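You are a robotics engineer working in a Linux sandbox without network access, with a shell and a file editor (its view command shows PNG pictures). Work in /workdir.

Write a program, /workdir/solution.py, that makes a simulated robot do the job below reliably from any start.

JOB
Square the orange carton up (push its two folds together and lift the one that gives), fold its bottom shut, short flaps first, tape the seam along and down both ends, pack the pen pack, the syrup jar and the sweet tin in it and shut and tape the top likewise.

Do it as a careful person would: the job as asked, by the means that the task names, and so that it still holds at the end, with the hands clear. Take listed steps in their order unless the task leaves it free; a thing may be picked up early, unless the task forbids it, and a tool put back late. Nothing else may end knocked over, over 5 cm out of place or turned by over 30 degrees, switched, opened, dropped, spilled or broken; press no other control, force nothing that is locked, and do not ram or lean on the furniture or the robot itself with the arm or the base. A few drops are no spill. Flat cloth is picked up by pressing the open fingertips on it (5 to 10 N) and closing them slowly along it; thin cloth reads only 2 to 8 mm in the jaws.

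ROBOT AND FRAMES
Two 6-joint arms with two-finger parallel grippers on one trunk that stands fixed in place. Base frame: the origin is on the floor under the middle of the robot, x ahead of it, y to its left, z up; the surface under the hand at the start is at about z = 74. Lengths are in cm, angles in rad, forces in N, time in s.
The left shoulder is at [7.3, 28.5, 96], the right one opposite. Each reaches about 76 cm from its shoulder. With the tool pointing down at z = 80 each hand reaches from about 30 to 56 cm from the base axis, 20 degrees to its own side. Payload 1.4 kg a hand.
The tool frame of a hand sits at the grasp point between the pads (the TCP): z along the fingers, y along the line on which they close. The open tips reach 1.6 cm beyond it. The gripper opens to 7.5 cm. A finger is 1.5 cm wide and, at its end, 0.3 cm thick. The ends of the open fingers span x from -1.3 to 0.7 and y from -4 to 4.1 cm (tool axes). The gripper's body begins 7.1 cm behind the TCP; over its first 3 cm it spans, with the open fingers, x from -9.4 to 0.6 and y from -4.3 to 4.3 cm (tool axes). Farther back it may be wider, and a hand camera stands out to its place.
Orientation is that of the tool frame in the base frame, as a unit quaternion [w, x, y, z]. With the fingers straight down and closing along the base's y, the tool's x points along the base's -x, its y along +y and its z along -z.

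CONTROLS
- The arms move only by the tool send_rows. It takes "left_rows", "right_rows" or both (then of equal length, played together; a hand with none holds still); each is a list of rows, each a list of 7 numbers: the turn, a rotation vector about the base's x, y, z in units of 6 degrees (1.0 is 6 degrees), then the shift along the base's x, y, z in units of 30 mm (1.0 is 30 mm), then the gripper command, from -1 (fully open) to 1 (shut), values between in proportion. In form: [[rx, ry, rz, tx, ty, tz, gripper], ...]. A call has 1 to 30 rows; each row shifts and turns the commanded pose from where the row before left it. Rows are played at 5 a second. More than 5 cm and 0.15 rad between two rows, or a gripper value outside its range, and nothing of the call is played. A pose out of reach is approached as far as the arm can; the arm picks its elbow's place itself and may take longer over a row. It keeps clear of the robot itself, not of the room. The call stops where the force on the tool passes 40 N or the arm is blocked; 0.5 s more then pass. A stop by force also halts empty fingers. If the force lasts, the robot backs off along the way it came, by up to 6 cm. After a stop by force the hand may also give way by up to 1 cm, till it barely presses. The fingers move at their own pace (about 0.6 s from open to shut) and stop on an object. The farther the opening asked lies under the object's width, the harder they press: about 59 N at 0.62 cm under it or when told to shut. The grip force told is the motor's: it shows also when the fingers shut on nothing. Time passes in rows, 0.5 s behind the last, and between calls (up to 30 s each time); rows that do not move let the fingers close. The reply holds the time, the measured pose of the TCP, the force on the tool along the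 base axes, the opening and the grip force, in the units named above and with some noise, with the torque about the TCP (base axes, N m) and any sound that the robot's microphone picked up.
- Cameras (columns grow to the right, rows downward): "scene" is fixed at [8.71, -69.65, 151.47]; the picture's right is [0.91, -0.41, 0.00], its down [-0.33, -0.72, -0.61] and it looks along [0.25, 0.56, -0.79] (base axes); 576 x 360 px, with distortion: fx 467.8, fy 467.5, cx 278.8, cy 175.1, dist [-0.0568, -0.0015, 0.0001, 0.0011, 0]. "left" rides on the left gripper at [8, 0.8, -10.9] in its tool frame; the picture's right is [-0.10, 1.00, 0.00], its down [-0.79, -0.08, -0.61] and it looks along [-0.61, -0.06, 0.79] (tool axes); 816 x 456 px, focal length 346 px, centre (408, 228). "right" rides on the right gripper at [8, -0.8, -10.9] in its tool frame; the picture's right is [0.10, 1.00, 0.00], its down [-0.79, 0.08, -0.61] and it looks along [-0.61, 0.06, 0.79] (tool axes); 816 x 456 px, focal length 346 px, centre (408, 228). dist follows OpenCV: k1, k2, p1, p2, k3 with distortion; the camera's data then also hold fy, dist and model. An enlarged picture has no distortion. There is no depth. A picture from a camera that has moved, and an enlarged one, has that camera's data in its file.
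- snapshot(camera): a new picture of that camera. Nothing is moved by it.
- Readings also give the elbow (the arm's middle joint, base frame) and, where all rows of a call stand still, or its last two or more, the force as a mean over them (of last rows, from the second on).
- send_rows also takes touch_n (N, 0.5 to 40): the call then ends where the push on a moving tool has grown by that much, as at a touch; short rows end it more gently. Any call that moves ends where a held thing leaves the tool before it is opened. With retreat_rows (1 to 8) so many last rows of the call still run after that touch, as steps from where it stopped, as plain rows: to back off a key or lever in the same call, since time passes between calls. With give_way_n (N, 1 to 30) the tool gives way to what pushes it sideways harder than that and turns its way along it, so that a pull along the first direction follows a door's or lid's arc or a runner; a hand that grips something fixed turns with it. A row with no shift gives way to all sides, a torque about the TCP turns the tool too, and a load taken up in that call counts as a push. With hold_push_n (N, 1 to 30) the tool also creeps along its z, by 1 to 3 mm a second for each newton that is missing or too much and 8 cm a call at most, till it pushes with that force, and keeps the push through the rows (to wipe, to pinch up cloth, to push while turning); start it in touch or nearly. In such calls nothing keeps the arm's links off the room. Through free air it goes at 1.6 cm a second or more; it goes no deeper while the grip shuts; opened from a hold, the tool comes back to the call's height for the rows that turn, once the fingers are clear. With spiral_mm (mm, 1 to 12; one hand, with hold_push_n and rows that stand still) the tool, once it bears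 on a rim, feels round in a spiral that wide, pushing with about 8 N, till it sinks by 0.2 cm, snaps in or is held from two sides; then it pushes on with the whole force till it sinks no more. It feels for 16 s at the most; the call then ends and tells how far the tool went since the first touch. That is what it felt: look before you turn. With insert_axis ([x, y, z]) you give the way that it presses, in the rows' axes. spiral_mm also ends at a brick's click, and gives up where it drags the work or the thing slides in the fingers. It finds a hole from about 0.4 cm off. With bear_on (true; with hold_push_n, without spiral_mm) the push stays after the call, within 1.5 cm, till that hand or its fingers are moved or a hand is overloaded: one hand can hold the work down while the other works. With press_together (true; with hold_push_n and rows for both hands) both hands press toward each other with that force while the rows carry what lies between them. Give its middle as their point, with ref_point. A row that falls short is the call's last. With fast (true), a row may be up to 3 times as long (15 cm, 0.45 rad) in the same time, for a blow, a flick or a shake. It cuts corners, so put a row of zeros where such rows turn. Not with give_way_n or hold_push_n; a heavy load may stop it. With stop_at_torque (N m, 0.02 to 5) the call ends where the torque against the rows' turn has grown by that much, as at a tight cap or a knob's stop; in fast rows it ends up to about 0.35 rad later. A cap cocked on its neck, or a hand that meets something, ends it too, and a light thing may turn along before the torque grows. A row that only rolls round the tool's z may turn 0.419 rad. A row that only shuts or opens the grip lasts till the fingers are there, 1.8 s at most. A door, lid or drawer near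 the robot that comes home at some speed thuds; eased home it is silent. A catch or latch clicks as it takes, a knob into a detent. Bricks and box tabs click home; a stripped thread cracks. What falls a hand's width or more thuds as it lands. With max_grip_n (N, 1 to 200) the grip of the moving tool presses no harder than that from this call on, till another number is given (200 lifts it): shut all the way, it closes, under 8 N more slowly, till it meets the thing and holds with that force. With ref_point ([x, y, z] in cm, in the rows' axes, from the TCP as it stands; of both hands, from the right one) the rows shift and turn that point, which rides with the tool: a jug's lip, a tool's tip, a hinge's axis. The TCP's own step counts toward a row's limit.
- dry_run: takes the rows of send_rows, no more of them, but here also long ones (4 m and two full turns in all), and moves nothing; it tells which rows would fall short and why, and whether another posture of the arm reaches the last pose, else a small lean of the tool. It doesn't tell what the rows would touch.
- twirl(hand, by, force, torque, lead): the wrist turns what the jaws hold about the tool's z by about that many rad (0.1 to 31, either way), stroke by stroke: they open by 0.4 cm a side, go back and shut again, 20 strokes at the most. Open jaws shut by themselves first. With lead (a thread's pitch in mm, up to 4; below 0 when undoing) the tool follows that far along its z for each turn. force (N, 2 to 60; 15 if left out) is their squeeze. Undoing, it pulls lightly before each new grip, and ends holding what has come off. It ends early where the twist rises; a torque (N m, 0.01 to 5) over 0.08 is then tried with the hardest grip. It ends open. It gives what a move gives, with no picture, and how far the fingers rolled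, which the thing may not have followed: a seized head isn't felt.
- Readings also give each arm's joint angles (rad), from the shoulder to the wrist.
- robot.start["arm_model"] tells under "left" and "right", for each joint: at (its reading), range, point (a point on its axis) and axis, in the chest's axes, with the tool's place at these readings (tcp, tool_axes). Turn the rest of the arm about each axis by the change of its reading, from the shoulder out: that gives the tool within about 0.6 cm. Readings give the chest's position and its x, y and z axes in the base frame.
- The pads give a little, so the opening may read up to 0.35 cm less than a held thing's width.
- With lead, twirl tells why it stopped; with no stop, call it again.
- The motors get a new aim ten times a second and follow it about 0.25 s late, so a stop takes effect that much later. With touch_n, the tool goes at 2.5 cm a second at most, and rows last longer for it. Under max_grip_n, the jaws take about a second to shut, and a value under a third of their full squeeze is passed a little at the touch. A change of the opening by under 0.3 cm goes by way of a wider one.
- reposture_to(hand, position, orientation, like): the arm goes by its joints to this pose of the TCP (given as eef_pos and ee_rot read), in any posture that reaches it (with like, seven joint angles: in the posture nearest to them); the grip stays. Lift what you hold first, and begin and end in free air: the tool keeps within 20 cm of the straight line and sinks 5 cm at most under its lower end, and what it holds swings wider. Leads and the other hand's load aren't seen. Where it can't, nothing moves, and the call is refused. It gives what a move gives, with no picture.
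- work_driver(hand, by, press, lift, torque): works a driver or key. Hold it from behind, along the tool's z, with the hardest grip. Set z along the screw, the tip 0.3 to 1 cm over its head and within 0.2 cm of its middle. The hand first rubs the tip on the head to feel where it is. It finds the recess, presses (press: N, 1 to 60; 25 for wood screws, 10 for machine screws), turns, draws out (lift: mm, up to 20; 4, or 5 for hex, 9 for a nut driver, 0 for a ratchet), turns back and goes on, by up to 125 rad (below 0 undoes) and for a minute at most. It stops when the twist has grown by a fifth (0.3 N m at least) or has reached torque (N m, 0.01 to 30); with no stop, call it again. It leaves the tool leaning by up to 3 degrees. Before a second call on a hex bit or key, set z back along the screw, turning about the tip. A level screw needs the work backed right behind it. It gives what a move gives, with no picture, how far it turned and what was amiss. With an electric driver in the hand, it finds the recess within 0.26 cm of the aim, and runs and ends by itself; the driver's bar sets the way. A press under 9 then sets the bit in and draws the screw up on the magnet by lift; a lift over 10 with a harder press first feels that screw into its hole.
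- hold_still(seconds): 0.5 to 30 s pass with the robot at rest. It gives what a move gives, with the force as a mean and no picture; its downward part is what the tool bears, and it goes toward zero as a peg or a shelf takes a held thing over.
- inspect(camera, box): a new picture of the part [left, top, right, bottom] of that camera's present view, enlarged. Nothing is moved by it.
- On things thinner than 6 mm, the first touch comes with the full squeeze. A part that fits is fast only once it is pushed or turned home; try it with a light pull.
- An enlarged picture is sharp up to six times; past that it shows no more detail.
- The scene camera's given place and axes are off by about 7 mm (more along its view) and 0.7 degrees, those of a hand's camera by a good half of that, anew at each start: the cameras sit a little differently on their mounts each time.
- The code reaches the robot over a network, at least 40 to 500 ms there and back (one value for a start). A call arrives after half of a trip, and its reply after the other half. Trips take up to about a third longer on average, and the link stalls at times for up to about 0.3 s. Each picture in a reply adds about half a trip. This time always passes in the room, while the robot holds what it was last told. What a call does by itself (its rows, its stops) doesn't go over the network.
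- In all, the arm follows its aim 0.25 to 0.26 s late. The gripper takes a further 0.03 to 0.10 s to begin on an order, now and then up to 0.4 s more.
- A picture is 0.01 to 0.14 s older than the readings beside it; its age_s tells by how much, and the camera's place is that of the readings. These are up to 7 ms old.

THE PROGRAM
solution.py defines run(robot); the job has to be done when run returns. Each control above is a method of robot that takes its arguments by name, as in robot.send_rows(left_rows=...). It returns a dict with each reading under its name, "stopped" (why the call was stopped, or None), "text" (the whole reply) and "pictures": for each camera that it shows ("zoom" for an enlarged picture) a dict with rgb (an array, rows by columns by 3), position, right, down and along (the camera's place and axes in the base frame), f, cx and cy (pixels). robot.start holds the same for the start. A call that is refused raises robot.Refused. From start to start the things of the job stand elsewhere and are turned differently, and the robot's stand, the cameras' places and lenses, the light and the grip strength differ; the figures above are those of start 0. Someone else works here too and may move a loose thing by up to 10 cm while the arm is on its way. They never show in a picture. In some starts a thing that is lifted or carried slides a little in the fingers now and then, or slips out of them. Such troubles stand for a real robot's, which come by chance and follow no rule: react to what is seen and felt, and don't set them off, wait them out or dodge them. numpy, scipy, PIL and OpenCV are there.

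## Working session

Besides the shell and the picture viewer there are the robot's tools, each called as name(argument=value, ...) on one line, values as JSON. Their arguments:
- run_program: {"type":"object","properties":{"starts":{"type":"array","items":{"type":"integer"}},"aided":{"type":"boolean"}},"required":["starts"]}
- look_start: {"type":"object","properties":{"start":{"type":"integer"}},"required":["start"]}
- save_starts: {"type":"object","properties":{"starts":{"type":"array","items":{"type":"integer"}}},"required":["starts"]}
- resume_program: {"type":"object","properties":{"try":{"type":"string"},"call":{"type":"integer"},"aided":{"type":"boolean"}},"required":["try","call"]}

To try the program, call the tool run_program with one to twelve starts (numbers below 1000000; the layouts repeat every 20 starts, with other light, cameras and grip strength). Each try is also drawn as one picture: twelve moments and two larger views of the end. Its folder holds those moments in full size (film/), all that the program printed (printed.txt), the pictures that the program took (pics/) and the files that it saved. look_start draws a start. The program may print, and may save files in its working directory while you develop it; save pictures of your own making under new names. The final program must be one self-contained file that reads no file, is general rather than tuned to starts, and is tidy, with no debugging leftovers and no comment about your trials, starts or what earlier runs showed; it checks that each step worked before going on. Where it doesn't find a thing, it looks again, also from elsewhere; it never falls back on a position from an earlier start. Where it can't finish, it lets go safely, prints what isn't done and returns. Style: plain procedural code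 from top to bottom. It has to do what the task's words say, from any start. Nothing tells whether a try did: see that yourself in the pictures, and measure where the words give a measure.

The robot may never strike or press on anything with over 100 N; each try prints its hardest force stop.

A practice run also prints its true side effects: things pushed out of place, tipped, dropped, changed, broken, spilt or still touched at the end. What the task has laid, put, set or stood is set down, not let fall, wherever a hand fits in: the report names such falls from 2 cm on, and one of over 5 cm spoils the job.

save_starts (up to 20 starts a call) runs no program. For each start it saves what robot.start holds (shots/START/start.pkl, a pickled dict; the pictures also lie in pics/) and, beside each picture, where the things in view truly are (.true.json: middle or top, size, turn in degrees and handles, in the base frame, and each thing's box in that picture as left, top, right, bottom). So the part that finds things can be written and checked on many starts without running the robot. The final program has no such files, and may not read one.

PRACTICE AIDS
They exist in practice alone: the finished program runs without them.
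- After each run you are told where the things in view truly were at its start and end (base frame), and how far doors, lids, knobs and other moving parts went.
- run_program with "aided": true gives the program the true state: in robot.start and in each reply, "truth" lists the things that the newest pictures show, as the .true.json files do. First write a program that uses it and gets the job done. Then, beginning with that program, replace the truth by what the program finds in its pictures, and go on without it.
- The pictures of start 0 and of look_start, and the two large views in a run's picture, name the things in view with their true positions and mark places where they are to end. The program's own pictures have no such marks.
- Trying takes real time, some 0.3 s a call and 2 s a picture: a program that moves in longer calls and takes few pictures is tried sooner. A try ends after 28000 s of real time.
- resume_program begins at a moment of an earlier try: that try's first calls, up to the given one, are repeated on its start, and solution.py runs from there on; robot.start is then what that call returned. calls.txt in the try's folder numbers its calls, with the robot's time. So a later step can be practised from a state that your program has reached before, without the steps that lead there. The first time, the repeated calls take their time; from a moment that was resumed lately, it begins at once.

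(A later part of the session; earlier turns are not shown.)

```bash
cd /workdir && ls runs | tail -15 && wc -l src/*.py && cat src/3_job.py
```

```text
097_start106
098_start106
099_start106
100_start122
100_start123
100_start125
100_start126
100_start127
100_start128
100_start130
100_start133
100_start134
100_start135
100_start138
100_start139
  428 src/1_arm.py
  443 src/2_see.py
  899 src/3_job.py
 1770 total
# ---------------------------------------------------------------- picking things up

def outline(name, place, yaw):
    """Balls that cover a loose thing lying at a place."""
    if name == GUN:
        balls = [(x, 0, 0, 2) for x in (-8, -4, 0)] + [(*GUN_ROLL, 6), (16, -2, 0, 3), (*GUN_ROLLER, 3)]
        return placed(np.array(balls, float), gun_frame(place, yaw, keels[GUN]))
    length, width, height = size_of(name, keels[name])
    balls = [(x * (length - width) / 2, 0, height - 2, width / 2 + 0.3) for x in (-1, 0, 1)]
    return placed(np.array(balls), (place + Z * TABLE, turn(Z, yaw)))


def neighbours(name):
    return np.vstack([NO_BALLS] + [outline(other, *things[other]) for other in things if other != name])


def grip_pose(name, place, yaw, lean, roll=0):
    """The pose that grips a thing on the table across the heading yaw, leant forwards by lean and sideways by roll."""
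    axes = turn(heading(yaw), roll) @ slant(yaw, lean, yaw)
    if name == GUN:
        return gun_frame(place, yaw, 0)[0] + Z * 1.2 * abs(sin(roll)), axes
    height = max(size_of(name, keels[name])[2] - 1.4, 1.3) + 1.2 * abs(sin(roll))
    return place + Z * (TABLE + height) - axes[:, 2] * 1.0, axes


def over(pose, rise):
    """The pose from which a hand comes down to a grip, square to the line on which its fingers close."""
    across = pose[1][:, 1]
    return shifted(pose, unit(Z - across * across[2]) * rise)


def slanted(pose):
    """Whether one finger is so much lower than the other that they meet a thing at its edges."""
    return abs(pose[1][2, 1]) > 0.35


def plate_gap(balls):
    """How far the balls are from the plate on which the arms stand."""
    return box_gaps(balls, vec(0, 0, 82), vec(15, 45, 10)).min()


def grip_merit(hand, name, pose):
    """Above 0 if the hand can come down to this pose and clears the table, the robot and the other things; more is better, up to 1."""
    reach = min(leeway(hand, pose), leeway(hand, shifted(pose, Z * 7))) * 6
    if reach < 0:
        return reach - 3
    balls = hand_balls(pose, OPEN)
    body = balls[(balls[:, :3] - pose[0]) @ pose[1][:, 2] < -7]
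    return min(1, reach, ball_gaps(balls, neighbours(name)).min() + 0.3, 2 * plate_gap(balls) - 4.6, (body[:, 2] - body[:, 3]).min() - TABLE,
               1 if carton["posture"] == "flat" else (carton_gaps(balls).min() - 1) / 3)


def grip_yaws(hand, name, place, yaw):
    """The headings across which a thing can be gripped."""
    if name in (GUN, "pen pack") or keels[name] == 90:
        return [yaw, yaw + 180]
    return bearing(place - shoulder(hand)) + vec(*sorted(range(-100, 101, 10), key=abs))


def best_grip(hand, name, place, yaw, lean, roll=0):
    """The merit and the heading of the best grip at this lean."""
    merits = [(grip_merit(hand, name, grip_pose(name, place, way, lean, roll)), way) for way in grip_yaws(hand, name, place, yaw)]
    return max(merits, key=lambda pair: pair[0])


def seen_from_above(hand, name, pose):
    """Looks for a thing from over the pose that grips it; from higher up as well if need be, which moves the glare on it."""
    # The camera sees both ends of the pen pack only from a little behind it.
    behind = np.clip(plate_gap(hand_balls(pose, OPEN)) - 4, 0, 2.5) * (name == "pen pack")
    for back, rise in ((behind, 6.5), (0, 9), (-1.5, 12)):
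        lookout = shifted(over(pose, rise), pose[1][:, 0] * (back, back, 0))
        if rise < 7 or leeway(hand, eased(hand, lookout)) > 0:
            travel({hand: lookout}, gaps={hand: OPEN})
            if look_closely(hand, name):
                return True
    return False


def take(hand, name, choose):
    """Grips a thing where it is seen from close by; choose(place, yaw) gives the pose that grips it."""
    for k in range(5):
        (place, yaw), keel = things[name], keels[name]
        pose = choose(place, yaw)
        if not seen_from_above(hand, name, pose):
            find(name, first=k)
        elif keels[name] == keel and np.linalg.norm(things[name][0] - place) < 1.2 and abs(wrap(things[name][1] - yaw, 180)) < 12:
            break
    else:
        raise Trouble(f"the {name} is not where it was seen")
    swivel = turn(Z, wrap(things[name][1] - yaw, 180))
    pose = things[name][0] + swivel @ (pose[0] - place), swivel @ pose[1]
    move({hand: over(pose, 3.5)}, {hand: over(pose, 1.5)}, pace=1.5)
    lag = np.clip(state["pose"][hand][0] - measured(hand)[0], -0.6, 0.6)
    move({hand: shifted(pose, lag)}, pace=1)
    set_fingers(hand, 0, 200 if name == GUN else 30)
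    print("grip", name, opening(hand))
    widest = 6 if name != GUN else 4.5 if keels[GUN] or slanted(pose) else 2.9
    if not 1.7 < opening(hand) < widest:
        let_go(hand)
        raise Trouble(f"the fingers missed the {name}")
    if name == GUN:
        state.setdefault("gun home", things[GUN])
    balls, state["origin"] = outline(name, *things[name]), (name, pose)
    state["load"][hand] = np.c_[(balls[:, :3] - pose[0]) @ pose[1], balls[:, 3]]
    return pose


def let_go(hand, gap=OPEN):
    set_fingers(hand, gap)
    state["load"][hand] = NO_BALLS


def carrying(hand, name, pose):
    """A step to a pose that allows for the weight of the gun, if that is what the hand holds."""
    if name != GUN:
        return {hand: pose}
    return {hand: loaded(hand, pose, (Z * GUN_WEIGHT, placed(state["load"][hand], pose)[2:5, :3].mean(axis=0)))}


def set_down(hand, name, pose):
    """Lowers a held thing onto the table, lets it go and lifts the hand; a finger that is under the thing is drawn out first."""
    move(carrying(hand, name, shifted(pose, Z)), {hand: shifted(pose, Z * -0.5)}, pace=1)
    gap, back = (6, pose[1][:, 2] * -6) if slanted(pose) else (OPEN, 0)
    let_go(hand, gap)
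    move({hand: shifted(pose, back)}, {hand: shifted(pose, back + Z * 7)})


def bring(hand, name, pose):
    travel(carrying(hand, name, shifted(pose, Z * 6)))
    set_down(hand, name, pose)


def keeled_grips(here, there, axes):
    """The poses that grip a gun that has keeled over, behind its side plate, and set it down so that it tips a quarter turn nearer to flat."""
    frames = gun_frame(*here, keels[GUN]), gun_frame(*there, 102 if keels[GUN] == 180 else 25)
    return [(position - turned[:, 0] * 1.8, turned @ frames[0][1].T @ axes) for position, turned in frames]


def shift_grip(hand, name, place, yaw, goal):
    """The merit of the best way to move a thing to goal, and the poses in which it is picked up and set down."""
    best, rolls = (-99, None, None), range(-42, 43, 6) if name == GUN else range(-12, 13, 6)
    for roll, lean in itertools.product(sorted(rolls, key=abs), sorted(range(-42, 50, 7), key=abs)):
        ease = (1 - abs(lean) / 150) * 0.93 ** abs(roll)
        if ease <= best[0]:
            continue
        if name == GUN:
            ways = [(yaw + flip, goal[1] + flip) for flip in (0, 180)]
        else:
            ways = [(best_grip(hand, name, place, yaw, lean, roll)[1], best_grip(hand, name, *goal, lean)[1])]
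        for here, there in ways:
            poses = grip_pose(name, place, here, lean, roll), grip_pose(name, goal[0], there, lean)
            if name == GUN and keels[GUN]:
                poses = keeled_grips((place, yaw), goal, poses[0][1])
            merit = min(grip_merit(hand, name, pose) for pose in poses)
            best = max(best, (min(merit, merit * ease) - (roll / 80) ** 2, *poses), key=lambda choice: choice[0])
    return best


def shift(hand, name, goal):
    """Picks a thing up and sets it down at goal, a (place, yaw)."""
    poses = []

    def choose(place, yaw):
        poses[:] = shift_grip(hand, name, place, yaw, goal)[1:]
        return poses[0]

    pose = take(hand, name, choose)
    move(carrying(hand, name, pose), carrying(hand, name, shifted(pose, Z * 6)))
    bring(hand, name, poses[1])
    things[name] = goal


def drag(touches, start, end, height):
    """Slides a flat thing over the table under the fingertips, from one (place, yaw) to another.

    touches gives for each hand how far to the left of the thing's middle it presses, and its axes.
    """
    def point(share, offset):
        place, yaw = (a + (b - a) * share for a, b in zip(start, end))
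        return place + heading(yaw + 90) * offset + Z * (TABLE + height)

    def step(share, rise, press, pull=0):
        return {hand: pushing(hand, point(share, offset) + Z * rise, axes, unit(point(1, offset) - point(0, offset) + Y * 1e-3) * pull - Z * press)[hand]
                for hand, (offset, axes) in touches.items()}

    travel(step(0, 5, 0), gaps=dict.fromkeys(touches, 1.5))
    move(step(0, 0, 0), step(0, 0, 5), pace=1)
    move(*[step(share, 0, 5, 2.5) for share in np.linspace(0, 1, 9)], step(1, 0, 3), step(1, 0, 0), step(1, 5, 0), pace=1.2)


# ---------------------------------------------------------------- making room

# For each good: how far the hand leans when it packs it, and where it goes along and across the carton.
PACKING = {"sweet tin": (40, 6.6, 3.6), "pen pack": (8.5, 1.5, -3.8), "syrup jar": (6, 0.8, 3.4)}


def work_gap(balls):
    return box_gaps(balls, WORK_PLACE + Z * TABLE, BULK["upright"], turn(Z, WORK_SEAM)).min()


def packing_grip(name, place, yaw):
    """The merit and the pose of the best grip for packing a good, with the carton standing at the work place."""
    poses = [grip_pose(name, place, way, PACKING[name][0]) for way in grip_yaws("left", name, place, yaw)]
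    return max(((min(grip_merit("left", name, pose), work_gap(hand_balls(pose, OPEN)) / 2 - 1), pose) for pose in poses), key=lambda pair: pair[0])


def parking_merit(name, place, yaw):
    """Above 0 if a good that lies here is clear of the work and of the others, and can be picked up for packing."""
    balls = outline(name, place, yaw)
    room = min(work_gap(balls) - 3.5,
               box_gaps(balls, vec(37, -10, TABLE), vec(17, 18, 9)).min() - 3,
               box_gaps(balls, vec(39, 10, TABLE), vec(6, 4, 9)).min() - 1,
               ball_gaps(balls, neighbours(name)).min() - 0.5)
    return min(room / 2, packing_grip(name, place, yaw)[0])


def parking_place(name):
    """The best free (place, yaw) on the left of the work, and its merit."""
    limit = max([20.5] + [things[good][0][1] for good in GOODS])
    yaws = (0, -30, -60) if name == "pen pack" else (0,)
    goals = [(vec(x, y, 0), yaw) for x in np.arange(27.5 + GOODS[name][0] / 2, 59, 2) for y in np.arange(limit, 12, -2) for yaw in yaws]
    merits = [parking_merit(name, *goal) - 0.005 * abs(goal[0][0] - 31 - PACKING[name][0] * 1.1) for goal in goals]
    return goals[np.argmax(merits)], max(merits)


def pull_closer(name, goal):
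    """Drags a good that cannot be gripped where it lies some way towards where it can."""
    place, yaw = things[name]

    def merit(shift):
        room = min(ball_gaps(outline(name, place + shift * share, yaw), neighbours(name)).min() for share in (0.5, 1))
        return min(shift_grip("left", name, place + shift, yaw, goal)[0], 0.5) + 2 * min(room, 0) - np.linalg.norm(shift) / 100

    end = place + max((heading(way) * distance for way in range(0, 181, 30) for distance in (7, 13)), key=merit)
    way = bearing(place - shoulder("left"))
    axes = max((slant(way, lean, way) for lean in range(10, 51, 10)), key=lambda axes: min(leeway("left", tip_at(place + Z * TABLE, axes)), 0.3))
    drag({"left": (0, axes)}, (place, yaw), (end, yaw), size_of(name, keels[name])[2])
    find(*GOODS)


def park_next_good():
    """Moves one of the goods that are in the way: the one for which that is easiest."""
    choices = []
    for name in GOODS:
        if parking_merit(name, *things[name]) < 0:
            goal, merit = parking_place(name)
            choices.append((min(merit, shift_grip("left", name, *things[name], goal)[0], 0.3), name, goal))
    _, name, goal = max(choices, key=lambda choice: choice[0])
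    if shift_grip("left", name, *things[name], goal)[0] < -1.5:
        pull_closer(name, goal)
    else:
        shift("left", name, goal)


def goods_parked():
    return all(parking_merit(name, *things[name]) >= 0 for name in GOODS)


def flat_in_place():
    return np.linalg.norm(carton["centre"] - FLAT_PLACE) < 2.5 and abs(carton["seam"]) < 7


def place_flat():
    """Slides the flat carton towards its place: with both hands, which can also turn it, once it is in reach of both."""
    start = (carton["centre"], carton["seam"])
    touches = {"left": (11, slant(-60, 30, 0)), "right": (-11, slant(60, 20, 0))}
    poses = {hand: tip_at(spot(0, across, TABLE), axes) for hand, (across, axes) in touches.items()}
    if all(leeway(hand, pose) > 0.2 and plate_gap(hand_balls(pose, 0)) > 4 for hand, pose in poses.items()):
        drag(touches, start, (FLAT_PLACE, 0), 1.2)
    else:
        drag({"right": (0, slant(30, np.clip(start[0][0] - 33, -8, 10), 0))}, start, (FLAT_PLACE, carton["seam"]), 1.2)
    locate_carton()


# ---------------------------------------------------------------- squaring and turning the carton

def tool(way, lean, yaw):
    """slant() with its headings given from the carton's seam."""
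    return slant(carton["seam"] + way, lean, carton["seam"] + yaw)


def square_up(notch):
    """Pushes the left fold against the right hand, lifts it as it gives, and bends the walls over so that they spring back square.

    The right fold sits between two fingertips that are notch apart.
    """
    across, table = heading(carton["seam"] + 90), dict.fromkeys(HANDS, TABLE)

    def stop(force, rise=0, slide=0, lean=40):
        weight = 3 + 0.4 * force if rise == 0 else 0
        return pushing("right", spot(0, slide - 19.25, table["right"] + rise), tool(90, lean, 0), across * 0.6 * force - Z * weight)

    def poke(out, height, force=0, weight=0):
        return pushing("left", spot(0, 18 + out, height), tool(-90, 40, 0), across * -force - Z * weight)

    def span():
        return np.linalg.norm(fingertip("left") - fingertip("right"))

    travel({**stop(0, 4), **poke(2, TABLE + 4)}, gaps={"left": 0, "right": notch})
    move({**stop(0, 1), **poke(2, TABLE + 1)}, {**stop(0, -1.7), **poke(2, TABLE - 1.7)}, pace=1)
    table = {hand: fingertip(hand)[2] + 0.1 for hand in HANDS}
    height = table["left"] + 0.2
    for out in (2, 1.5, 1, 0.5, 0):
        move({**stop(0), **poke(out, height)}, pace=1)
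        height += 0.8 * (table["left"] + 0.08 - fingertip("left")[2])
    move({**stop(0), **poke(-0.9, height)}, {**stop(2), **poke(-1.1, height, 2)}, pace=0.5)
    # The folds give only if they are pushed at the height of their hinges, which is where a fingertip that rests on the table meets them.
    out = (fingertip("left") - carton["centre"]) @ across - 18
    for back in (0, 0.4, 0.8, 1.2):
< truncated lines 330-557 >
...(Y, -15) @ down(180)
# The gun is swung between lying and hanging by way of this pose, with its nose low over the table.
GUN_RAISED = (vec(46, -36, 98), turn(Z, 150) @ turn(Y, 55) @ GUN_GRIP)


def taping_grip(place, yaw):
    return gun_frame(place, yaw, 0)[0], turn(Z, yaw) @ GUN_GRIP


def roller(along, rise, tilt, push=0, press=0, across=0):
    """A step that holds the gun's roller over the seam, its handle tilted towards the robot; it pushes along the seam and presses down."""
    axes = turn(Z, carton["seam"]) @ turn(Y, -tilt) @ np.column_stack([-Z, X, -Y])
    point = spot(*state["trim"] + (along, across, RIM[carton["posture"]] + 0.45 + rise))
    grip = point - axes @ state["roller"]
    force = heading(carton["seam"]) * push - Z * press
    return {"right": loaded("right", (grip, axes @ GUN_GRIP), (Z * GUN_WEIGHT, grip + axes @ GUN_MASS), (force, point))}


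def roller_now():
    """Where the readings put the roller: along the seam, across it and over the carton's top."""
    position, axes = measured("right")
    return (position + axes @ GUN_GRIP.T @ state["roller"] - spot(0, 0, RIM[carton["posture"]] + 0.45)) @ turn(Z, carton["seam"])


def roll(along, rise, tilt, push=0, press=0):
    """Moves the roller and trims the steps that follow back over the seam. Returns how far it is from where it was sent."""
    move(roller(along, rise, tilt, push, press), pace=0.7 if push or press else 1.2)
    miss = roller_now() - (along, 0, rise)
    state["trim"][1] = np.clip(state["trim"][1] - 0.6 * miss[1] * (abs(miss[1]) < 1.6), -2.5, 2.5)
    return miss


def bear_on(along, rise, tilt, push=0, press=0):
    """Brings the roller to bear on a wall or on the top, and trims the steps that follow to where it meets it."""
    roll(along, rise, tilt)
    axis = 2 if press else 0
    for _ in range(2):
        state["trim"][axis] = np.clip(roll(along, rise, tilt, push, press)[axis], -2.5, 2.5)


def start_strip():
    """Sticks the end of the tape low on the far wall, feeling sideways until it is heard to rip off the roll, and rolls it up the wall."""
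    roll(13.5, 0.8, 8)
    across, rise = roller_seen(aligned(look("left"))) - roller_now()[1:]
    print("roller", -across, rise, DEV["share"])
    state["heard"] = ""
    move(roller(14.5, 0, 8))
    for aside in (0, 0.8, -0.8, 1.6, -1.6, 0):
        state["roller"] = GUN_ROLLER - (rise, 0, across + aside)
        roll(14, -5.3, 8)
        bear_on(11.7, -5.3, 8, -6.5 - abs(aside))
        if "rip" in state["heard"]:
            break
    for rise in (-3, -0.7):
        roll(11.7, rise, 8, -6.5)
    print("far wall", aside, state["heard"].count("rip"), state["trim"])
    move(roller(11.7, -0.7, 8, -1), roller(11.9, 2.9, 8), roller(9.2, 2.9, 8), pace=1)


def end_strip():
    """Rolls on until the roller drops over the near edge, then down the near wall, and draws the gun away so that it cuts the tape."""
    for along in np.arange(-7, -15, -1):
        if roll(along, 0.8, 48, 0, 5.5)[2] < state["trim"][2] - 1:
            break
    print("top end", along, state["heard"].count("rip"), state["trim"])
    state["trim"][1] = 0
    move(roller(along, -2, 48), pace=1)
    state["trim"][0] = np.clip(roller_now()[0] + 12.2, -1.5, 1.5)
    bear_on(-11.2, -1.5, 48, 6)
    for rise in (-4, -7):
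        roll(-11.2, rise, 48, 6)
    print("near end", state["heard"].count("rip"), state["trim"], state["heard"].count("snap"))
    move(roller(-11.2, -7, 48), roller(-14.5, -6, 35), roller(-17, -5, 15), roller(-17, 8, 12))


def hold_long_flaps():
    top = RIM[carton["posture"]]
    profile = ((7, 0, 7.5), (5, 0, 7.5), (4, 2, 7.5), (3.5, 5, 6.8), (3, 8, 6.2), (2, 10, 5.5), (1, 12, 5), (0.3, 14, 5), (0.3, 18, 5))
    travel({"left": tip_at(spot(-5, 0, top + 9.5), tool(0, 36, 0))}, gaps={"left": OPEN})
    middle = spot(-5, 3.75 * (sin(carton["right"]) - sin(carton["left"])) + sighted("left", -5)[1], top)
    move(*[pushing("left", middle + Z * rise, tool(0, 30, 0), Z * -force) for rise, force, _ in profile],
         gaps={"left": [gap for _, _, gap in profile]})
    if abs(fingertip("left")[2] - top - 0.4) > 1.2:
        raise Trouble("the long flaps do not lie flat")


def tape():
    """Holds the long flaps shut and rolls one strip up the far wall, along the seam and down the near wall."""
    top = RIM[carton["posture"]] + 0.45
    pose = take("right", GUN, taping_grip)
    state.update(roller=GUN_ROLLER, trim=np.zeros(3))
    hold_long_flaps()
    swing = [carrying("right", GUN, via) for via in (pose, shifted(pose, Z * 4), GUN_RAISED)]
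    move(*swing, roller(15, 4, 8, across=-16), roller(14, 4, 8))
    start_strip()
    bear_on(9.2, 0.8, 8, press=6)
    roll(6, 0.8, 8, press=6)
    move(*[{"left": tip_at(spot(along, across, top + rise), tool(0, 30, 0))} for along, across, rise in ((-5, 0, 0), (-5.5, 1, 2), (-7, 8, 2.5))])
    move(*[pushing("left", spot(1, across, top + rise), tool(-60, 50, 15), Z * -force) for across, rise, force in ((8, 3, 0), (5.7, 1.5, 0), (5.7, 0, 0), (5.7, 0, 24))],
         gaps={"left": 0})
    for along, tilt in ((2.5, 9), (-1, 11), (-5, 15)):
        roll(along, 0.8, tilt, -0.5, 6)
    move(roller(-5, 0.8, 15, 0, 2), roller(-5, 1, 48, 0, 1), pace=1.5)
    bear_on(-5, 0.8, 48, press=5.5)
    end_strip()
    move({"left": tip_at(spot(1, 5.7, top), tool(-60, 50, 15))}, {"left": tip_at(spot(1, 11, top + 4), tool(-60, 50, 15))})
    move(roller(9, 7, 8, across=-18), *swing[:0:-1])
    set_down("right", GUN, pose)
    check_seam()


def check_seam():
    """Notes whether the flaps lie shut, with tape along the seam and down both end walls."""
    carton.update(left=90, right=90)
    views = locate_carton()
    settle(FAR_WATCH)
    views.append(aligned(look("right")))
    top = np.any([tape_shows(view, [(along, 0) for along in range(-9, 10, 2)]) for view in views[:2]], axis=0)
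    ends = [tape_shows(view, [(along, -depth) for depth in (1.5, 3, 4.5)]) for view, along in ((views[0], -10.9), (views[2], 10.9))]
    print("yellower", *DEV.pop("yellower"))
    state["taped"] = top.all() and np.all(ends) and min(carton["left"], carton["right"]) > 60


# ---------------------------------------------------------------- packing

def inside(name, rise, along, lean, across=0):
    """A step that holds a good so far over the carton's floor."""
    pose = grip_pose(name, spot(along, across, 0), carton["seam"], lean, 2 * across)
    return {"left": shifted(pose, Z * (0.7 + rise))}


def pack(name):
    lean, along, across = PACKING[name]
    goal = spot(along, across, 0), carton["seam"]
    beneath = sum(size_of(good, keels[good])[2] for good in GOODS if ball_gaps(outline(name, *goal), outline(good, *things[good])).min() < -1)
    pose = take("left", name, lambda place, yaw: packing_grip(name, place, yaw)[1])
    move({"left": shifted(pose, Z * 7)})
    # The hand with its camera is nearly as long as the carton: the good goes in first, then the hand moves forward to let the camera in.
    way_in = [inside(name, *at) for at in ((22, along / 2 + 1, 28), (14.5, along / 2 + 1, 16 + lean / 3), (13.5, along + 0.5, 12 + lean / 2),
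                                           (10.5, along + 0.7, lean), (6, along, lean), (3.5, along, lean, across))]
    travel(way_in[0])
    move(*way_in[1:], pace=1.5)
    # The camera may catch on the near wall and the wrist may come to rest on the far flap, so the hand feels its way down.
    for ahead, tilt, allowed in ((0, 0, 1.1), (0.9, 0, 1.1), (0.7, 5, 1.5 + beneath), (-0.5, 4, 2.1 + beneath)):
        with suppress(Trouble):
            move(inside(name, -1.5, along + ahead, lean + tilt, across), pace=0.8)
        height = measured("left")[0][2] - inside(name, 0, along, lean, across)["left"][0][2]
        print("floor", height, beneath)
        if height < allowed:
            break
    else:
        raise Trouble(f"the {name} did not get down to the carton's floor")
    let_go("left", size_of(name, keels[name])[1] + 1)
    things[name] = goal
    move(*way_in[::-1], gaps={"left": [state["gap"]["left"]] * 3 + [OPEN] * 3})


def seen_inside(name):
    """Whether a good is seen in the carton from one of two places over it."""
    for along, lean in ((-2, 11), (-4.5, 8)):
        settle({"left": tip_at(spot(along, 0, TABLE + 21), tool(0, lean, 0))})
        if match_packed(aligned(look("left")), name):
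            print("inside", DEV["share"])
            return True
        print("not inside", DEV["share"])
    return False


# ---------------------------------------------------------------- the job

def back_off():
    """Draws the hands up and away from whatever they touch, and puts what they hold back where it was taken."""
    for hand in HANDS:
        if len(state["load"][hand]):
            fallen.add(state["origin"][0])
        if opening(hand) < 1.7 or not len(state["load"][hand]):
            let_go(hand, np.clip(opening(hand), 3, OPEN))
        position, axes = measured(hand)
        steps = [{hand: (position, axes)}]
        for rise in range(1, 29, 3):
            pose = eased(hand, (position + Z * rise - axes[:, 2] * 1.5, axes))
            if leeway(hand, pose) < 0 or clearances(arm_balls(hand, joints_for(hand, steps[-1][hand])), NO_BALLS)[[0, 4]].min() > 2:
                break
            steps.append({hand: pose})
        with suppress(Trouble):
            move(*steps)
    for hand in HANDS:
        if len(state["load"][hand]):
            bring(hand, *state["origin"])


def attempt(what, step, done, review, tries=5):
    """Repeats a step until done() holds; after trouble the hands back off and review() finds things anew."""
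    troubled = False
    for _ in range(tries):
        try:
            if troubled:
                back_off()
                review()
                troubled = False
            if not done():
                step()
            if done():
                return
        except Trouble as trouble:
            print(f"Trouble while trying to {what}: {trouble}.")
            troubled = True
    raise Defeat(f"several tries to {what} failed")


def put_in_place():
    attempt("stand the carton at the work place", lambda: carry(carton["posture"]), in_place, locate_carton)


def make_room():
    attempt("move the goods aside", park_next_good, goods_parked, lambda: find(*GOODS), tries=9)


def erect():
    def square():
        attempt("slide the flat carton into place", place_flat, flat_in_place, locate_carton, tries=5)
        square_up(next(notches))

    notches = itertools.cycle((0.65, 0.45, 0.8))
    locate_carton()
    attempt("square the carton up", square, lambda: carton["posture"] == "tube", lambda: locate_carton("flat", "tube"), tries=9)


def turn_to(posture):
    before = carton["posture"]
    attempt("turn the carton", lambda: carry(posture), lambda: carton["posture"] == posture, lambda: locate_carton(before, posture))


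def open_flaps():
    return [wall for wall in FOLDING if carton[wall] < (80 if wall in SHORT_FLAPS else 36)]


def fold_flaps():
    def step():
        put_in_place()
        shut_flap(open_flaps()[0])

    attempt("fold the flaps", step, lambda: not open_flaps(), locate_carton, tries=20)


def find_gun():
    """Finds the gun, slides it nearer if it can be gripped only at a slant, and lays it flat if it has keeled over."""
    def goal():
        return max(GUN_RIGHTING if keels[GUN] else [GUN_STAND], key=lambda goal: shift_grip("right", GUN, *things[GUN], goal)[0])

    def grip(place, yaw):
        return shift_grip("right", GUN, place, yaw, goal())[1]

    def step():
        if slanted(grip(*things[GUN])):
            pose = take("right", GUN, grip)
            set_down("right", GUN, shifted(pose, (GUN_STAND[0] - things[GUN][0]) / 3))
        else:
            shift("right", GUN, goal())
        review()

    def review():
        things.pop(GUN, None)
        find(GUN)

    review()
    attempt("get at the tape gun", step, lambda: keels[GUN] == 0 and not slanted(grip(*things[GUN])), review, tries=7)


def gun_at(place, yaw):
    return np.linalg.norm(things[GUN][0] - place) < 2.5 and abs(wrap(things[GUN][1] - yaw)) < 10


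def lay_gun(goal):
    def step():
        direct = gun_at(*GUN_STAND) or shift_grip("right", GUN, *things[GUN], goal)[0] > 0
        shift("right", GUN, goal if direct else GUN_STAND)
        look_closely("right", GUN)

    if GUN not in things:
        find_gun()
    attempt("move the tape gun", step, lambda: gun_at(*goal), find_gun)


def return_gun():
    """Lays the gun where it was first picked up, or a little nearer if that is at the end of the arm's reach."""
    place, yaw = state["gun home"]
    goals = [(place + unit(GUN_STAND[0] - place) * nearer, yaw) for nearer in (0, 1, 2)]
    lay_gun(max(goals, key=lambda goal: min(shift_grip("right", GUN, *GUN_STAND, goal)[0], 0.3)))


def tape_seam():
    def step():
        lay_gun(GUN_STAND)
        locate_carton()
        put_in_place()
        tape()

    def review():
        things.pop(GUN, None)
        check_seam()

    state["taped"] = False
    attempt("tape the seam", step, lambda: state["taped"], review, tries=7)


def pack_goods():
    def step():
        if parking_merit(name, *things[name]) < -0.5:
            shift("left", name, parking_place(name)[0])
        put_in_place()
        pack(name)
        review()

    def review():
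        locate_carton()
        if not seen_inside(name):
            find(name)

    for name in PACKING:
        attempt(f"pack the {name}", step, lambda: in_carton(things[name][0]), review)


def survey():
    locate_carton()
    find(*GOODS, GUN)


STAGES = (("find the things", survey),
          ("move the goods aside", make_room),
          ("square the carton up", erect),
          ("stand it bottom up", lambda: turn_to("inverted")),
          ("fold its bottom shut", fold_flaps),
          ("tape its bottom", tape_seam),
          ("lay the tape gun aside", lambda: lay_gun(GUN_STAND)),
          ("tip it on end", lambda: turn_to("on end")),
          ("stand it upright", lambda: turn_to("upright")),
          ("pack the goods", pack_goods),
          ("fold its top shut", fold_flaps),
          ("tape its top", tape_seam),
          ("put the tape gun back", return_gun))



def begin(robot):
    state.update(robot=robot, reply=robot.start, heard="", sightings=0, skew=0, adrift=set(), gap=dict.fromkeys(HANDS, OPEN),
                 load=dict.fromkeys(HANDS, NO_BALLS), brightest=dict.fromkeys(HANDS, 0), cast={})
    state["pose"] = {hand: measured(hand) for hand in HANDS}
    carton.update(dict.fromkeys(WALLS, 0), posture="flat", centre=FLAT_PLACE, seam=0, shear=0)


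def run(robot):
    begin(robot)
    for k, (_, stage) in enumerate(STAGES):
        try:
            stage()
        except (Trouble, Defeat) as reason:
            print(f"Stopped because {reason}. Not done: {', '.join(what for what, _ in STAGES[k:])}.")
            with suppress(Trouble):
                back_off()
            break
    with suppress(Trouble):
        settle(WATCH)
```

```bash
cd /workdir && cat src/1_arm.py
```

```text
"""Erects a flat carton, tapes its bottom, packs three goods and tapes its top.

Lengths are in cm and forces in N; angles are in degrees, joint angles in rad. A pose is a pair (position, axes) of a TCP.
The arms are soft, so a push is made by commanding a pose as far beyond the contact as the joints will give.
"""
import itertools
import re
from contextlib import suppress

import cv2
import numpy as np
from scipy.optimize import minimize
from scipy.spatial.transform import Rotation

X, Y, Z = np.eye(3)
TABLE = 74.0
HANDS = ("left", "right")
SIDE = {"left": 1, "right": -1}

LOW = np.array([-2.58, -1.536, 0.035, -1.536, 0.035, -2.059])
HIGH = np.array([2.58, 2.059, 3.054, 1.536, 3.107, 2.059])
STIFFNESS = np.array([8000, 8000, 8000, 1000, 1000, 1000])
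UPPER_ARM, FOREARM, CRANK = 26.4, np.hypot(24.5, 6.0), np.arctan2(6.0, 24.5)
WRIST_TO_TCP = np.array([4.4, 0, 16.63])
TIP, OPEN = 1.6, 7.5

# Both hands and the tape gun reach every side of a carton that stands here with its seam at this heading.
WORK_PLACE, WORK_SEAM = np.array([40.5, 1.0, 0.0]), -26.0
FLAT_PLACE = np.array([38.0, -10.0, 0.0])
# Half length, half width and height of the room that the carton takes in each posture.
BULK = {"flat": (13, 18, 1.3), "tube": (13, 9, 21.5), "inverted": (11, 8, 26.2), "on end": (10, 8, 21.5), "upright": (11, 8, 19)}
# Height of the hinges of the upper long flaps.
RIM = {"inverted": 92.65, "upright": 85.45}
# Each wall's heading from the seam, its distance from the middle and the height of its flap's hinge over the rim.
WALLS = {"far": (0, 10.6, -0.35), "near": (180, 10.6, -0.35), "left": (90, 7.8, 0), "right": (-90, 7.8, 0)}
# Length, width and height.
GOODS = {"pen pack": (13.0, 4.5, 2.2), "syrup jar": (4.8, 4.8, 3.8), "sweet tin": (5.2, 5.2, 2.8)}
# The gun's frame lies where its handle is gripped: x towards the nose, z up when it lies on the table.
GUN, GUN_WEIGHT = "tape gun", 4.3
GUN_ROLL, GUN_ROLLER, GUN_MASS = np.array([9.1, 2.85, 0]), np.array([19.9, -3.0, 0]), np.array([8.0, 1.7, 0])
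# The gun rests flat (0), keeled over by an angle, or on its nose; for each of these, its roll, its pitch and the height of its frame.
GUN_RESTS = {0: (0, 0, 2.9), 25: (25, 12, 3.8), 90: (90, 21, 4.6), 102: (102, 18.7, 4.3), 180: (180, 4, 2.4), "nose": (90, -47, 14)}
NO_BALLS = np.zeros((0, 4))

state = {}
carton = {}
# The (place, yaw) of each loose thing, the angle by which it has keeled over, and those that may have fallen.
things = {}
keels = dict.fromkeys([*GOODS, GUN], 0)
fallen = set()
# How far each arm's joints and its shoulder truly are from where the readings put them.
joint_errors = dict.fromkeys(HANDS, np.zeros(6))
shoulder_errors = dict.fromkeys(HANDS, np.zeros(3))


class Trouble(Exception):
    """A step did not work, and may be tried again."""


class Defeat(Exception):
    """The job cannot be finished."""


# ---------------------------------------------------------------- geometry

def vec(*values):
    return np.array(values, float)


def unit(v):
    return v / np.linalg.norm(v)


def sin(degrees):
    return np.sin(np.radians(degrees))


def cos(degrees):
    return np.cos(np.radians(degrees))


def heading(degrees):
    return vec(cos(degrees), sin(degrees), 0)


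def bearing(v):
    return np.degrees(np.arctan2(v[1], v[0]))


def wrap(degrees, period=360):
    return (degrees + period / 2) % period - period / 2


def spin(axis, angle):
    """The turn by an angle in rad about a unit axis."""
    x, y, z = axis
    cross = np.array([[0, -z, y], [z, 0, -x], [-y, x, 0]])
    return np.eye(3) + np.sin(angle) * cross + (1 - np.cos(angle)) * cross @ cross


def turn(axis, degrees):
    return spin(axis, np.radians(degrees))


def rotvec(axes):
    return Rotation.from_matrix(axes).as_rotvec()


def rotmat(v):
    return Rotation.from_rotvec(v).as_matrix()


def down(yaw):
    """Tool axes with the fingers down and the camera on the side away from the heading yaw."""
    return turn(Z, yaw) @ np.diag([-1.0, 1.0, -1.0])


def slant(way, lean, yaw):
    """The axes down(yaw), leant so that the fingers point towards the heading way."""
    return turn(heading(way + 90), -lean) @ down(yaw)


def tip_at(point, axes):
    return point - axes[:, 2] * TIP, axes


def shifted(pose, shift):
    return pose[0] + shift, pose[1]


def gun_frame(place, yaw, keel):
    roll, pitch, height = GUN_RESTS[keel]
    return place + Z * (TABLE + height), turn(Z, yaw) @ turn(Y, -pitch) @ turn(X, -roll)


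# ---------------------------------------------------------------- the arms

def other(hand):
    return HANDS[hand == "left"]


def shoulder(hand):
    return vec(6, 30 * SIDE[hand], 96) + shoulder_errors[hand]


def chain(hand, readings):
    """The elbow, the end of the forearm and the pose at these joint angles."""
    q = readings + joint_errors[hand]
    swivel = spin(Z, q[0])
    elbow = shoulder(hand) + swivel @ (2 * X + spin(Y, q[1])[:, 2] * UPPER_ARM)
    forearm = elbow + swivel @ spin(Y, q[1] + q[2] - CRANK)[:, 2] * FOREARM
    wrist = swivel @ spin(Y, q[1] + q[2] + q[3])
    axes = wrist @ spin(X, q[4] - np.pi / 2) @ spin(Z, q[5])
    return elbow, forearm, (forearm + wrist[:, 2] * 7.4 + axes @ WRIST_TO_TCP, axes)


def pose_of(hand, q):
    return chain(hand, q)[2]


def joints_for(hand, pose):
    wrist = pose[0] - pose[1] @ WRIST_TO_TCP - shoulder(hand)
    swivel = np.arctan2(wrist[1], wrist[0])
    axes = spin(Z, -swivel) @ pose[1]
    pitch = (np.arctan2(axes[0, 2], axes[2, 2]) + 1) % (2 * np.pi) - 1
    out, up = np.hypot(*wrist[:2]) - 2 - 7.4 * np.sin(pitch), wrist[2] - 7.4 * np.cos(pitch)
    stretch = (out ** 2 + up ** 2 - UPPER_ARM ** 2 - FOREARM ** 2) / (2 * UPPER_ARM * FOREARM)
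    bend = np.arccos(np.clip(stretch, -1, 1))
    lift = np.arctan2(out, up) - np.arctan2(FOREARM * np.sin(bend), UPPER_ARM + FOREARM * np.cos(bend))
    return vec(swivel, lift, bend + CRANK - np.sqrt(2 * max(stretch - 1, 0)), pitch - lift - bend - CRANK,
               np.arccos(np.clip(axes[1, 2], -1, 1)), np.arctan2(axes[1, 0], axes[1, 1])) - joint_errors[hand]


def leeway(hand, pose):
    """How far (rad) the arm is from a joint's end or from full stretch; below 0 the pose is out of reach."""
    q = joints_for(hand, pose)
    return min((q - LOW).min(), (HIGH - q).min(), q[2] - CRANK - 0.15)


def bent(hand, pose, change):
    """What becomes of a pose if the joint angles change by so much."""
    q = joints_for(hand, pose)
    (position, axes), (moved, turned) = pose_of(hand, q), pose_of(hand, q + change)
    return pose[0] + moved - position, turned @ axes.T @ pose[1]


def as_read(hand, pose):
    return shifted(bent(hand, pose, -joint_errors[hand]), -shoulder_errors[hand])


def as_true(hand, pose):
    return bent(hand, shifted(pose, shoulder_errors[hand]), joint_errors[hand])


def calibrate(hand, twist):
    """Puts a twist (degrees, tool axes) by which the hand is seen to be off down to the joints of its wrist.

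    The readings are right about the place of a hand that points straight down in front of its shoulder.
    """
    q, commanded = joints_for(hand, measured(hand)), as_read(hand, state["pose"][hand])
    home = vec(45, 30 * SIDE[hand], 85), down(0)
    hinges = spin(Z, -q[5]) @ np.column_stack([spin(X, np.pi / 2 - q[4]) @ Y, X, Z])
    joint_errors[hand] = np.clip(joint_errors[hand] + np.r_[0, 0, 0, np.linalg.solve(hinges, np.radians(twist))], -0.14, 0.14)
    shoulder_errors[hand] = shoulder_errors[hand] + home[0] - as_true(hand, home)[0]
    state["pose"][hand] = as_true(hand, commanded)


def eased(hand, pose):
    """The pose, with the fingers pitched outwards a little if that is what it takes to reach it."""
    hinge = spin(Z, joints_for(hand, pose)[0]) @ Y
    trials = ((pose[0], turn(hinge, -pitch) @ pose[1]) for pitch in range(13))
    return next((trial for trial in trials if leeway(hand, trial) > 0.03), pose)


def loaded(hand, pose, *loads):
    """The pose to command so that the soft arm stands at pose while it exerts these (force, point) loads."""
    q = joints_for(hand, pose)
    position, axes = pose_of(hand, q)
    torque = np.zeros(6)
    for joint, nudge in enumerate(np.eye(6) * 1e-4):
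        moved, turned = pose_of(hand, q + nudge)
        for force, point in loads:
            torque[joint] += force @ (moved - position + (turned - axes) @ axes.T @ (point - pose[0])) * 1e4
    return bent(hand, pose, np.clip(q + torque / STIFFNESS, LOW, HIGH) - q)


def pushing(hand, point, axes, force):
    """A step that holds the fingertips at a point while they push with a force."""
    return {hand: loaded(hand, tip_at(point, axes), (force, point))}


def hand_balls(pose, gap):
    """Balls (x, y, z, radius) that cover the fingers, the gripper, its camera and the wrist."""
    balls = [(8, 0, -10.9, 2.2), (4, 0, -12, 1.2), (-4.4, 0, -11, 4), (-4.4, 0, -17, 5)]
    for side in (-1, 1):
        balls += [(0, side * (gap / 2 + 0.2), 1, 0.6), (-0.5, side * (gap / 2 + 0.5), -1.5, 1.1), (-1.5, side * (gap / 2 + 0.8), -4.5, 2),
                  (-0.7, side * 3, -8.4, 1.8), (-8.1, side * 3, -8.4, 1.8)]
    return placed(np.array(balls), pose)


def placed(balls, pose):
    return np.c_[pose[0] + balls[:, :3] @ pose[1].T, balls[:, 3]]


def arm_balls(hand, q):
    elbow, forearm, pose = chain(hand, q)
    links = [(*(elbow + (forearm - elbow) * k / 3), 5.5) for k in range(4)]
    return np.vstack([hand_balls(pose, state["gap"][hand]), placed(state["load"][hand], pose), links])


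def ball_gaps(balls, others):
    return (np.linalg.norm(balls[:, None, :3] - others[None, :, :3], axis=2) - others[None, :, 3]).min(axis=1, initial=99) - balls[:, 3]


def box_gaps(balls, centre, half, axes=np.eye(3)):
    beyond = np.abs((balls[:, :3] - centre) @ axes) - half
    return np.linalg.norm(np.maximum(beyond, 0), axis=1) + np.minimum(beyond.max(axis=1), 0) - balls[:, 3]


def carton_gaps(balls):
    return box_gaps(balls, carton["centre"] + Z * TABLE, BULK[carton["posture"]], turn(Z, carton["seam"]))


def clearances(balls, others):
    """How far each ball is from what lies on the table, the robot's plate and mast, the back of the table, the carton and other balls."""
    return np.array([balls[:, 2] - balls[:, 3] - TABLE - 4,
                     box_gaps(balls, vec(0, 0, 90), vec(15, 45, 2)),
                     box_gaps(balls, vec(-10, 0, 120), vec(8, 10, 40)),
                     box_gaps(balls, vec(66, -25, 86), vec(2, 38, 17), turn(Y, 36)),
                     carton_gaps(balls),
                     ball_gaps(balls, others) - 1])


# ---------------------------------------------------------------- moving

def call(control, **arguments):
    try:
        reply = getattr(state["robot"], control)(**arguments)
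    except state["robot"].Refused as refusal:
        raise Trouble(f"{control} was refused: {refusal}")
    if "left_eef_pos" in reply:
        state["reply"] = reply
    state["heard"] += str(reply.get("heard", ""))
    return reply


def reading(hand):
    return vec(*state["reply"][hand + "_eef_pos"]), Rotation.from_quat(np.roll(state["reply"][hand + "_ee_rot"], -1)).as_matrix()


def measured(hand):
    return as_true(hand, reading(hand))


def fingertip(hand):
    position, axes = measured(hand)
    return position + axes[:, 2] * TIP


def opening(hand):
    return state["reply"][hand + "_finger_gap"]


def between(a, b, share):
    return a[0] + (b[0] - a[0]) * share, rotmat(rotvec(b[1] @ a[1].T) * share) @ a[1]


def apart(a, b):
    """The distance and the angle (rad) between two poses."""
    return vec(np.linalg.norm(b[0] - a[0]), np.linalg.norm(rotvec(b[1] @ a[1].T)))


def play(paths, **options):
    """Sends one call of rows, each a (pose, gap), and keeps track of the commanded poses."""
    rows, before = {}, dict(state["pose"])
    for hand, path in paths.items():
        poses = [as_read(hand, before[hand])] + [as_read(hand, pose) for pose, _ in path]
        rows[hand + "_rows"] = [np.r_[rotvec(b[1] @ a[1].T) / np.radians(6), (b[0] - a[0]) / 3, 1 - 2 * gap / OPEN].tolist()
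                                for a, b, (_, gap) in zip(poses, poses[1:], path)]
    reply = call("send_rows", **rows, **options)
    for hand, path in paths.items():
        state["pose"][hand], state["gap"][hand] = path[-1]
    short = [text for key, text in reply.items() if "out of reach" in key]
    if reply["stopped"] or short:
        # A stop may also change the commanded pose of a hand that only holds still.
        state["adrift"].update(HANDS)
        state["pose"].update({hand: measured(hand) for hand in paths})
        if not reply["stopped"]:
            row, lack = int(re.search(r"\d+", short[0]).group()), max(map(float, re.findall(r"([\d.]+) cm", short[0])), default=0)
            for hand, path in paths.items():
                start, end = path[row - 2][0] if row > 1 else before[hand], path[row - 1][0]
                halted = any(key.startswith(hand) and "out of reach" in key for key in reply)
                state["pose"][hand] = between(end, start, halted * min(lack / (apart(start, end)[0] + 0.01), 1))
        raise Trouble(reply["stopped"] or short[0])


def move(*steps, gaps=None, pace=2.0, **options):
    """Moves along straight lines through steps, each a dict of poses by hand, at pace cm a row.

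    gaps gives by hand the opening of the fingers, or a list of openings, one for each step.
    """
    last = dict(state["pose"])
    paths = {hand: [] for hand in HANDS if any(hand in step for step in steps)}
    openings = {hand: np.broadcast_to((gaps or {}).get(hand, state["gap"][hand]), len(steps)) for hand in paths}
    for k, wanted in enumerate(steps):
        step = {hand: eased(hand, pose) for hand, pose in wanted.items()}
        count = int(max((apart(last[hand], pose) / (pace, min(0.05 * pace, 0.14))).max() for hand, pose in step.items())) + 1
        for hand, path in paths.items():
            path += [(between(last[hand], step.get(hand, last[hand]), (i + 1) / count), openings[hand][k]) for i in range(count)]
        last.update(step)
    for hand, path in paths.items():
        if min(leeway(hand, pose) for pose, _ in path) < min(leeway(hand, state["pose"][hand]), 0) - 0.03:
            raise Trouble(f"the {hand} hand cannot reach that far")
    for first in range(0, max(len(path) for path in paths.values()), 30):
        play({hand: path[first:first + 30] for hand, path in paths.items()}, **options)


def set_fingers(hand, gap, squeeze=200):
    call("send_rows", **{hand + "_rows": [[0] * 6 + [1 - 2 * gap / OPEN]] * 2}, max_grip_n=squeeze)
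    state["gap"][hand] = gap


def joint_path(hand, *corners):
    """Joint angles along straight lines through the corners, a row apart; a loaded hand goes slower."""
    path, row = [], vec(4.4, 0.13) * (0.75 if len(state["load"][hand]) else 1)
    for a, b in zip(corners, corners[1:]):
        poses = [pose_of(hand, q) for q in np.linspace(a, b, 5)]
        count = 4 * max((apart(*pair) / row).max() for pair in zip(poses, poses[1:]))
        path += list(np.linspace(a, b, int(count) + 2)[1:])
    return path


def plan(hand, joints, goal):
    """A path of joint angles that keeps clear of things: straight if it can be, else by way of the best of many detours."""
    start = joints[hand]
    others = np.vstack([arm_balls(other(hand), joints[other(hand)]), [(*shoulder(h), 3) for h in HANDS]])
    ends = [clearances(arm_balls(hand, q), others) for q in (start, goal)]

    def intrusion(path):
        total = 0
        for q in path:
            wanted = np.minimum(4, np.minimum(ends[0] + 6 * np.abs(q - start).max(), ends[1] + 6 * np.abs(q - goal).max()))
            total += ((wanted - clearances(arm_balls(hand, q), others)).max(axis=1, initial=0) ** 2).sum()
            total += 50 * (np.abs(joints_for(hand, pose_of(hand, q)) - q).max() > 0.01)
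        return total

    random = np.random.default_rng(0)
    via, best = (start + goal) / 2, joint_path(hand, start, goal)
    least = intrusion(best)
    for _ in range(150):
        if least < 1:
            break
        trial = np.clip(via + random.normal(size=6) * random.uniform(0.05, 0.45), LOW + vec(0.1, 0.3, 0.5, 0.1, 0.1, 0.1), HIGH - 0.1)
        path = joint_path(hand, start, trial, goal)
        depth = intrusion(path)
        if depth + 0.2 * len(path) < least + 0.2 * len(best):
            via, best, least = trial, path, depth
    return best


def travel(step, gaps=None):
    """Takes the hands through free air to their poses: together if they keep clear of each other, else in turn."""
    paths, joints = {}, {hand: joints_for(hand, state["pose"][hand]) for hand in HANDS}
    for hand, wanted in step.items():
        pose = eased(hand, wanted)
        if leeway(hand, pose) < -0.02:
            raise Trouble(f"the {hand} hand cannot reach that far")
        paths[hand] = plan(hand, joints, joints_for(hand, pose))
        joints[hand] = paths[hand][-1]
    rows = [{hand: path[min(k, len(path) - 1)] for hand, path in paths.items()} for k in range(max(map(len, paths.values())))]
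    if len(paths) == 2:
        room = [ball_gaps(*[arm_balls(hand, q) for hand, q in row.items()]).min() for row in rows]
        if min(room) < min(8, room[0], room[-1]):
            rows = [{hand: q} for hand, path in paths.items() for q in path]
    move(*[{hand: pose_of(hand, q) for hand, q in row.items()} for row in rows], gaps=gaps, pace=4.8)


def settle(step):
    """Travels with open hands to poses away from the work; after a stop, this also puts the commanded poses right."""
    pending = {hand: pose for hand, pose in step.items() if apart(state["pose"][hand], pose).max() > 0.01 or state["gap"][hand] < OPEN}
    if pending:
        travel(pending, gaps=dict.fromkeys(pending, OPEN))
    for hand in state["adrift"] & set(step):
        position, axes = as_read(hand, state["pose"][hand])
        call("reposture_to", hand=hand, position=position.tolist(), orientation=np.roll(Rotation.from_matrix(axes).as_quat(), 1).tolist())
        state["adrift"].remove(hand)
```

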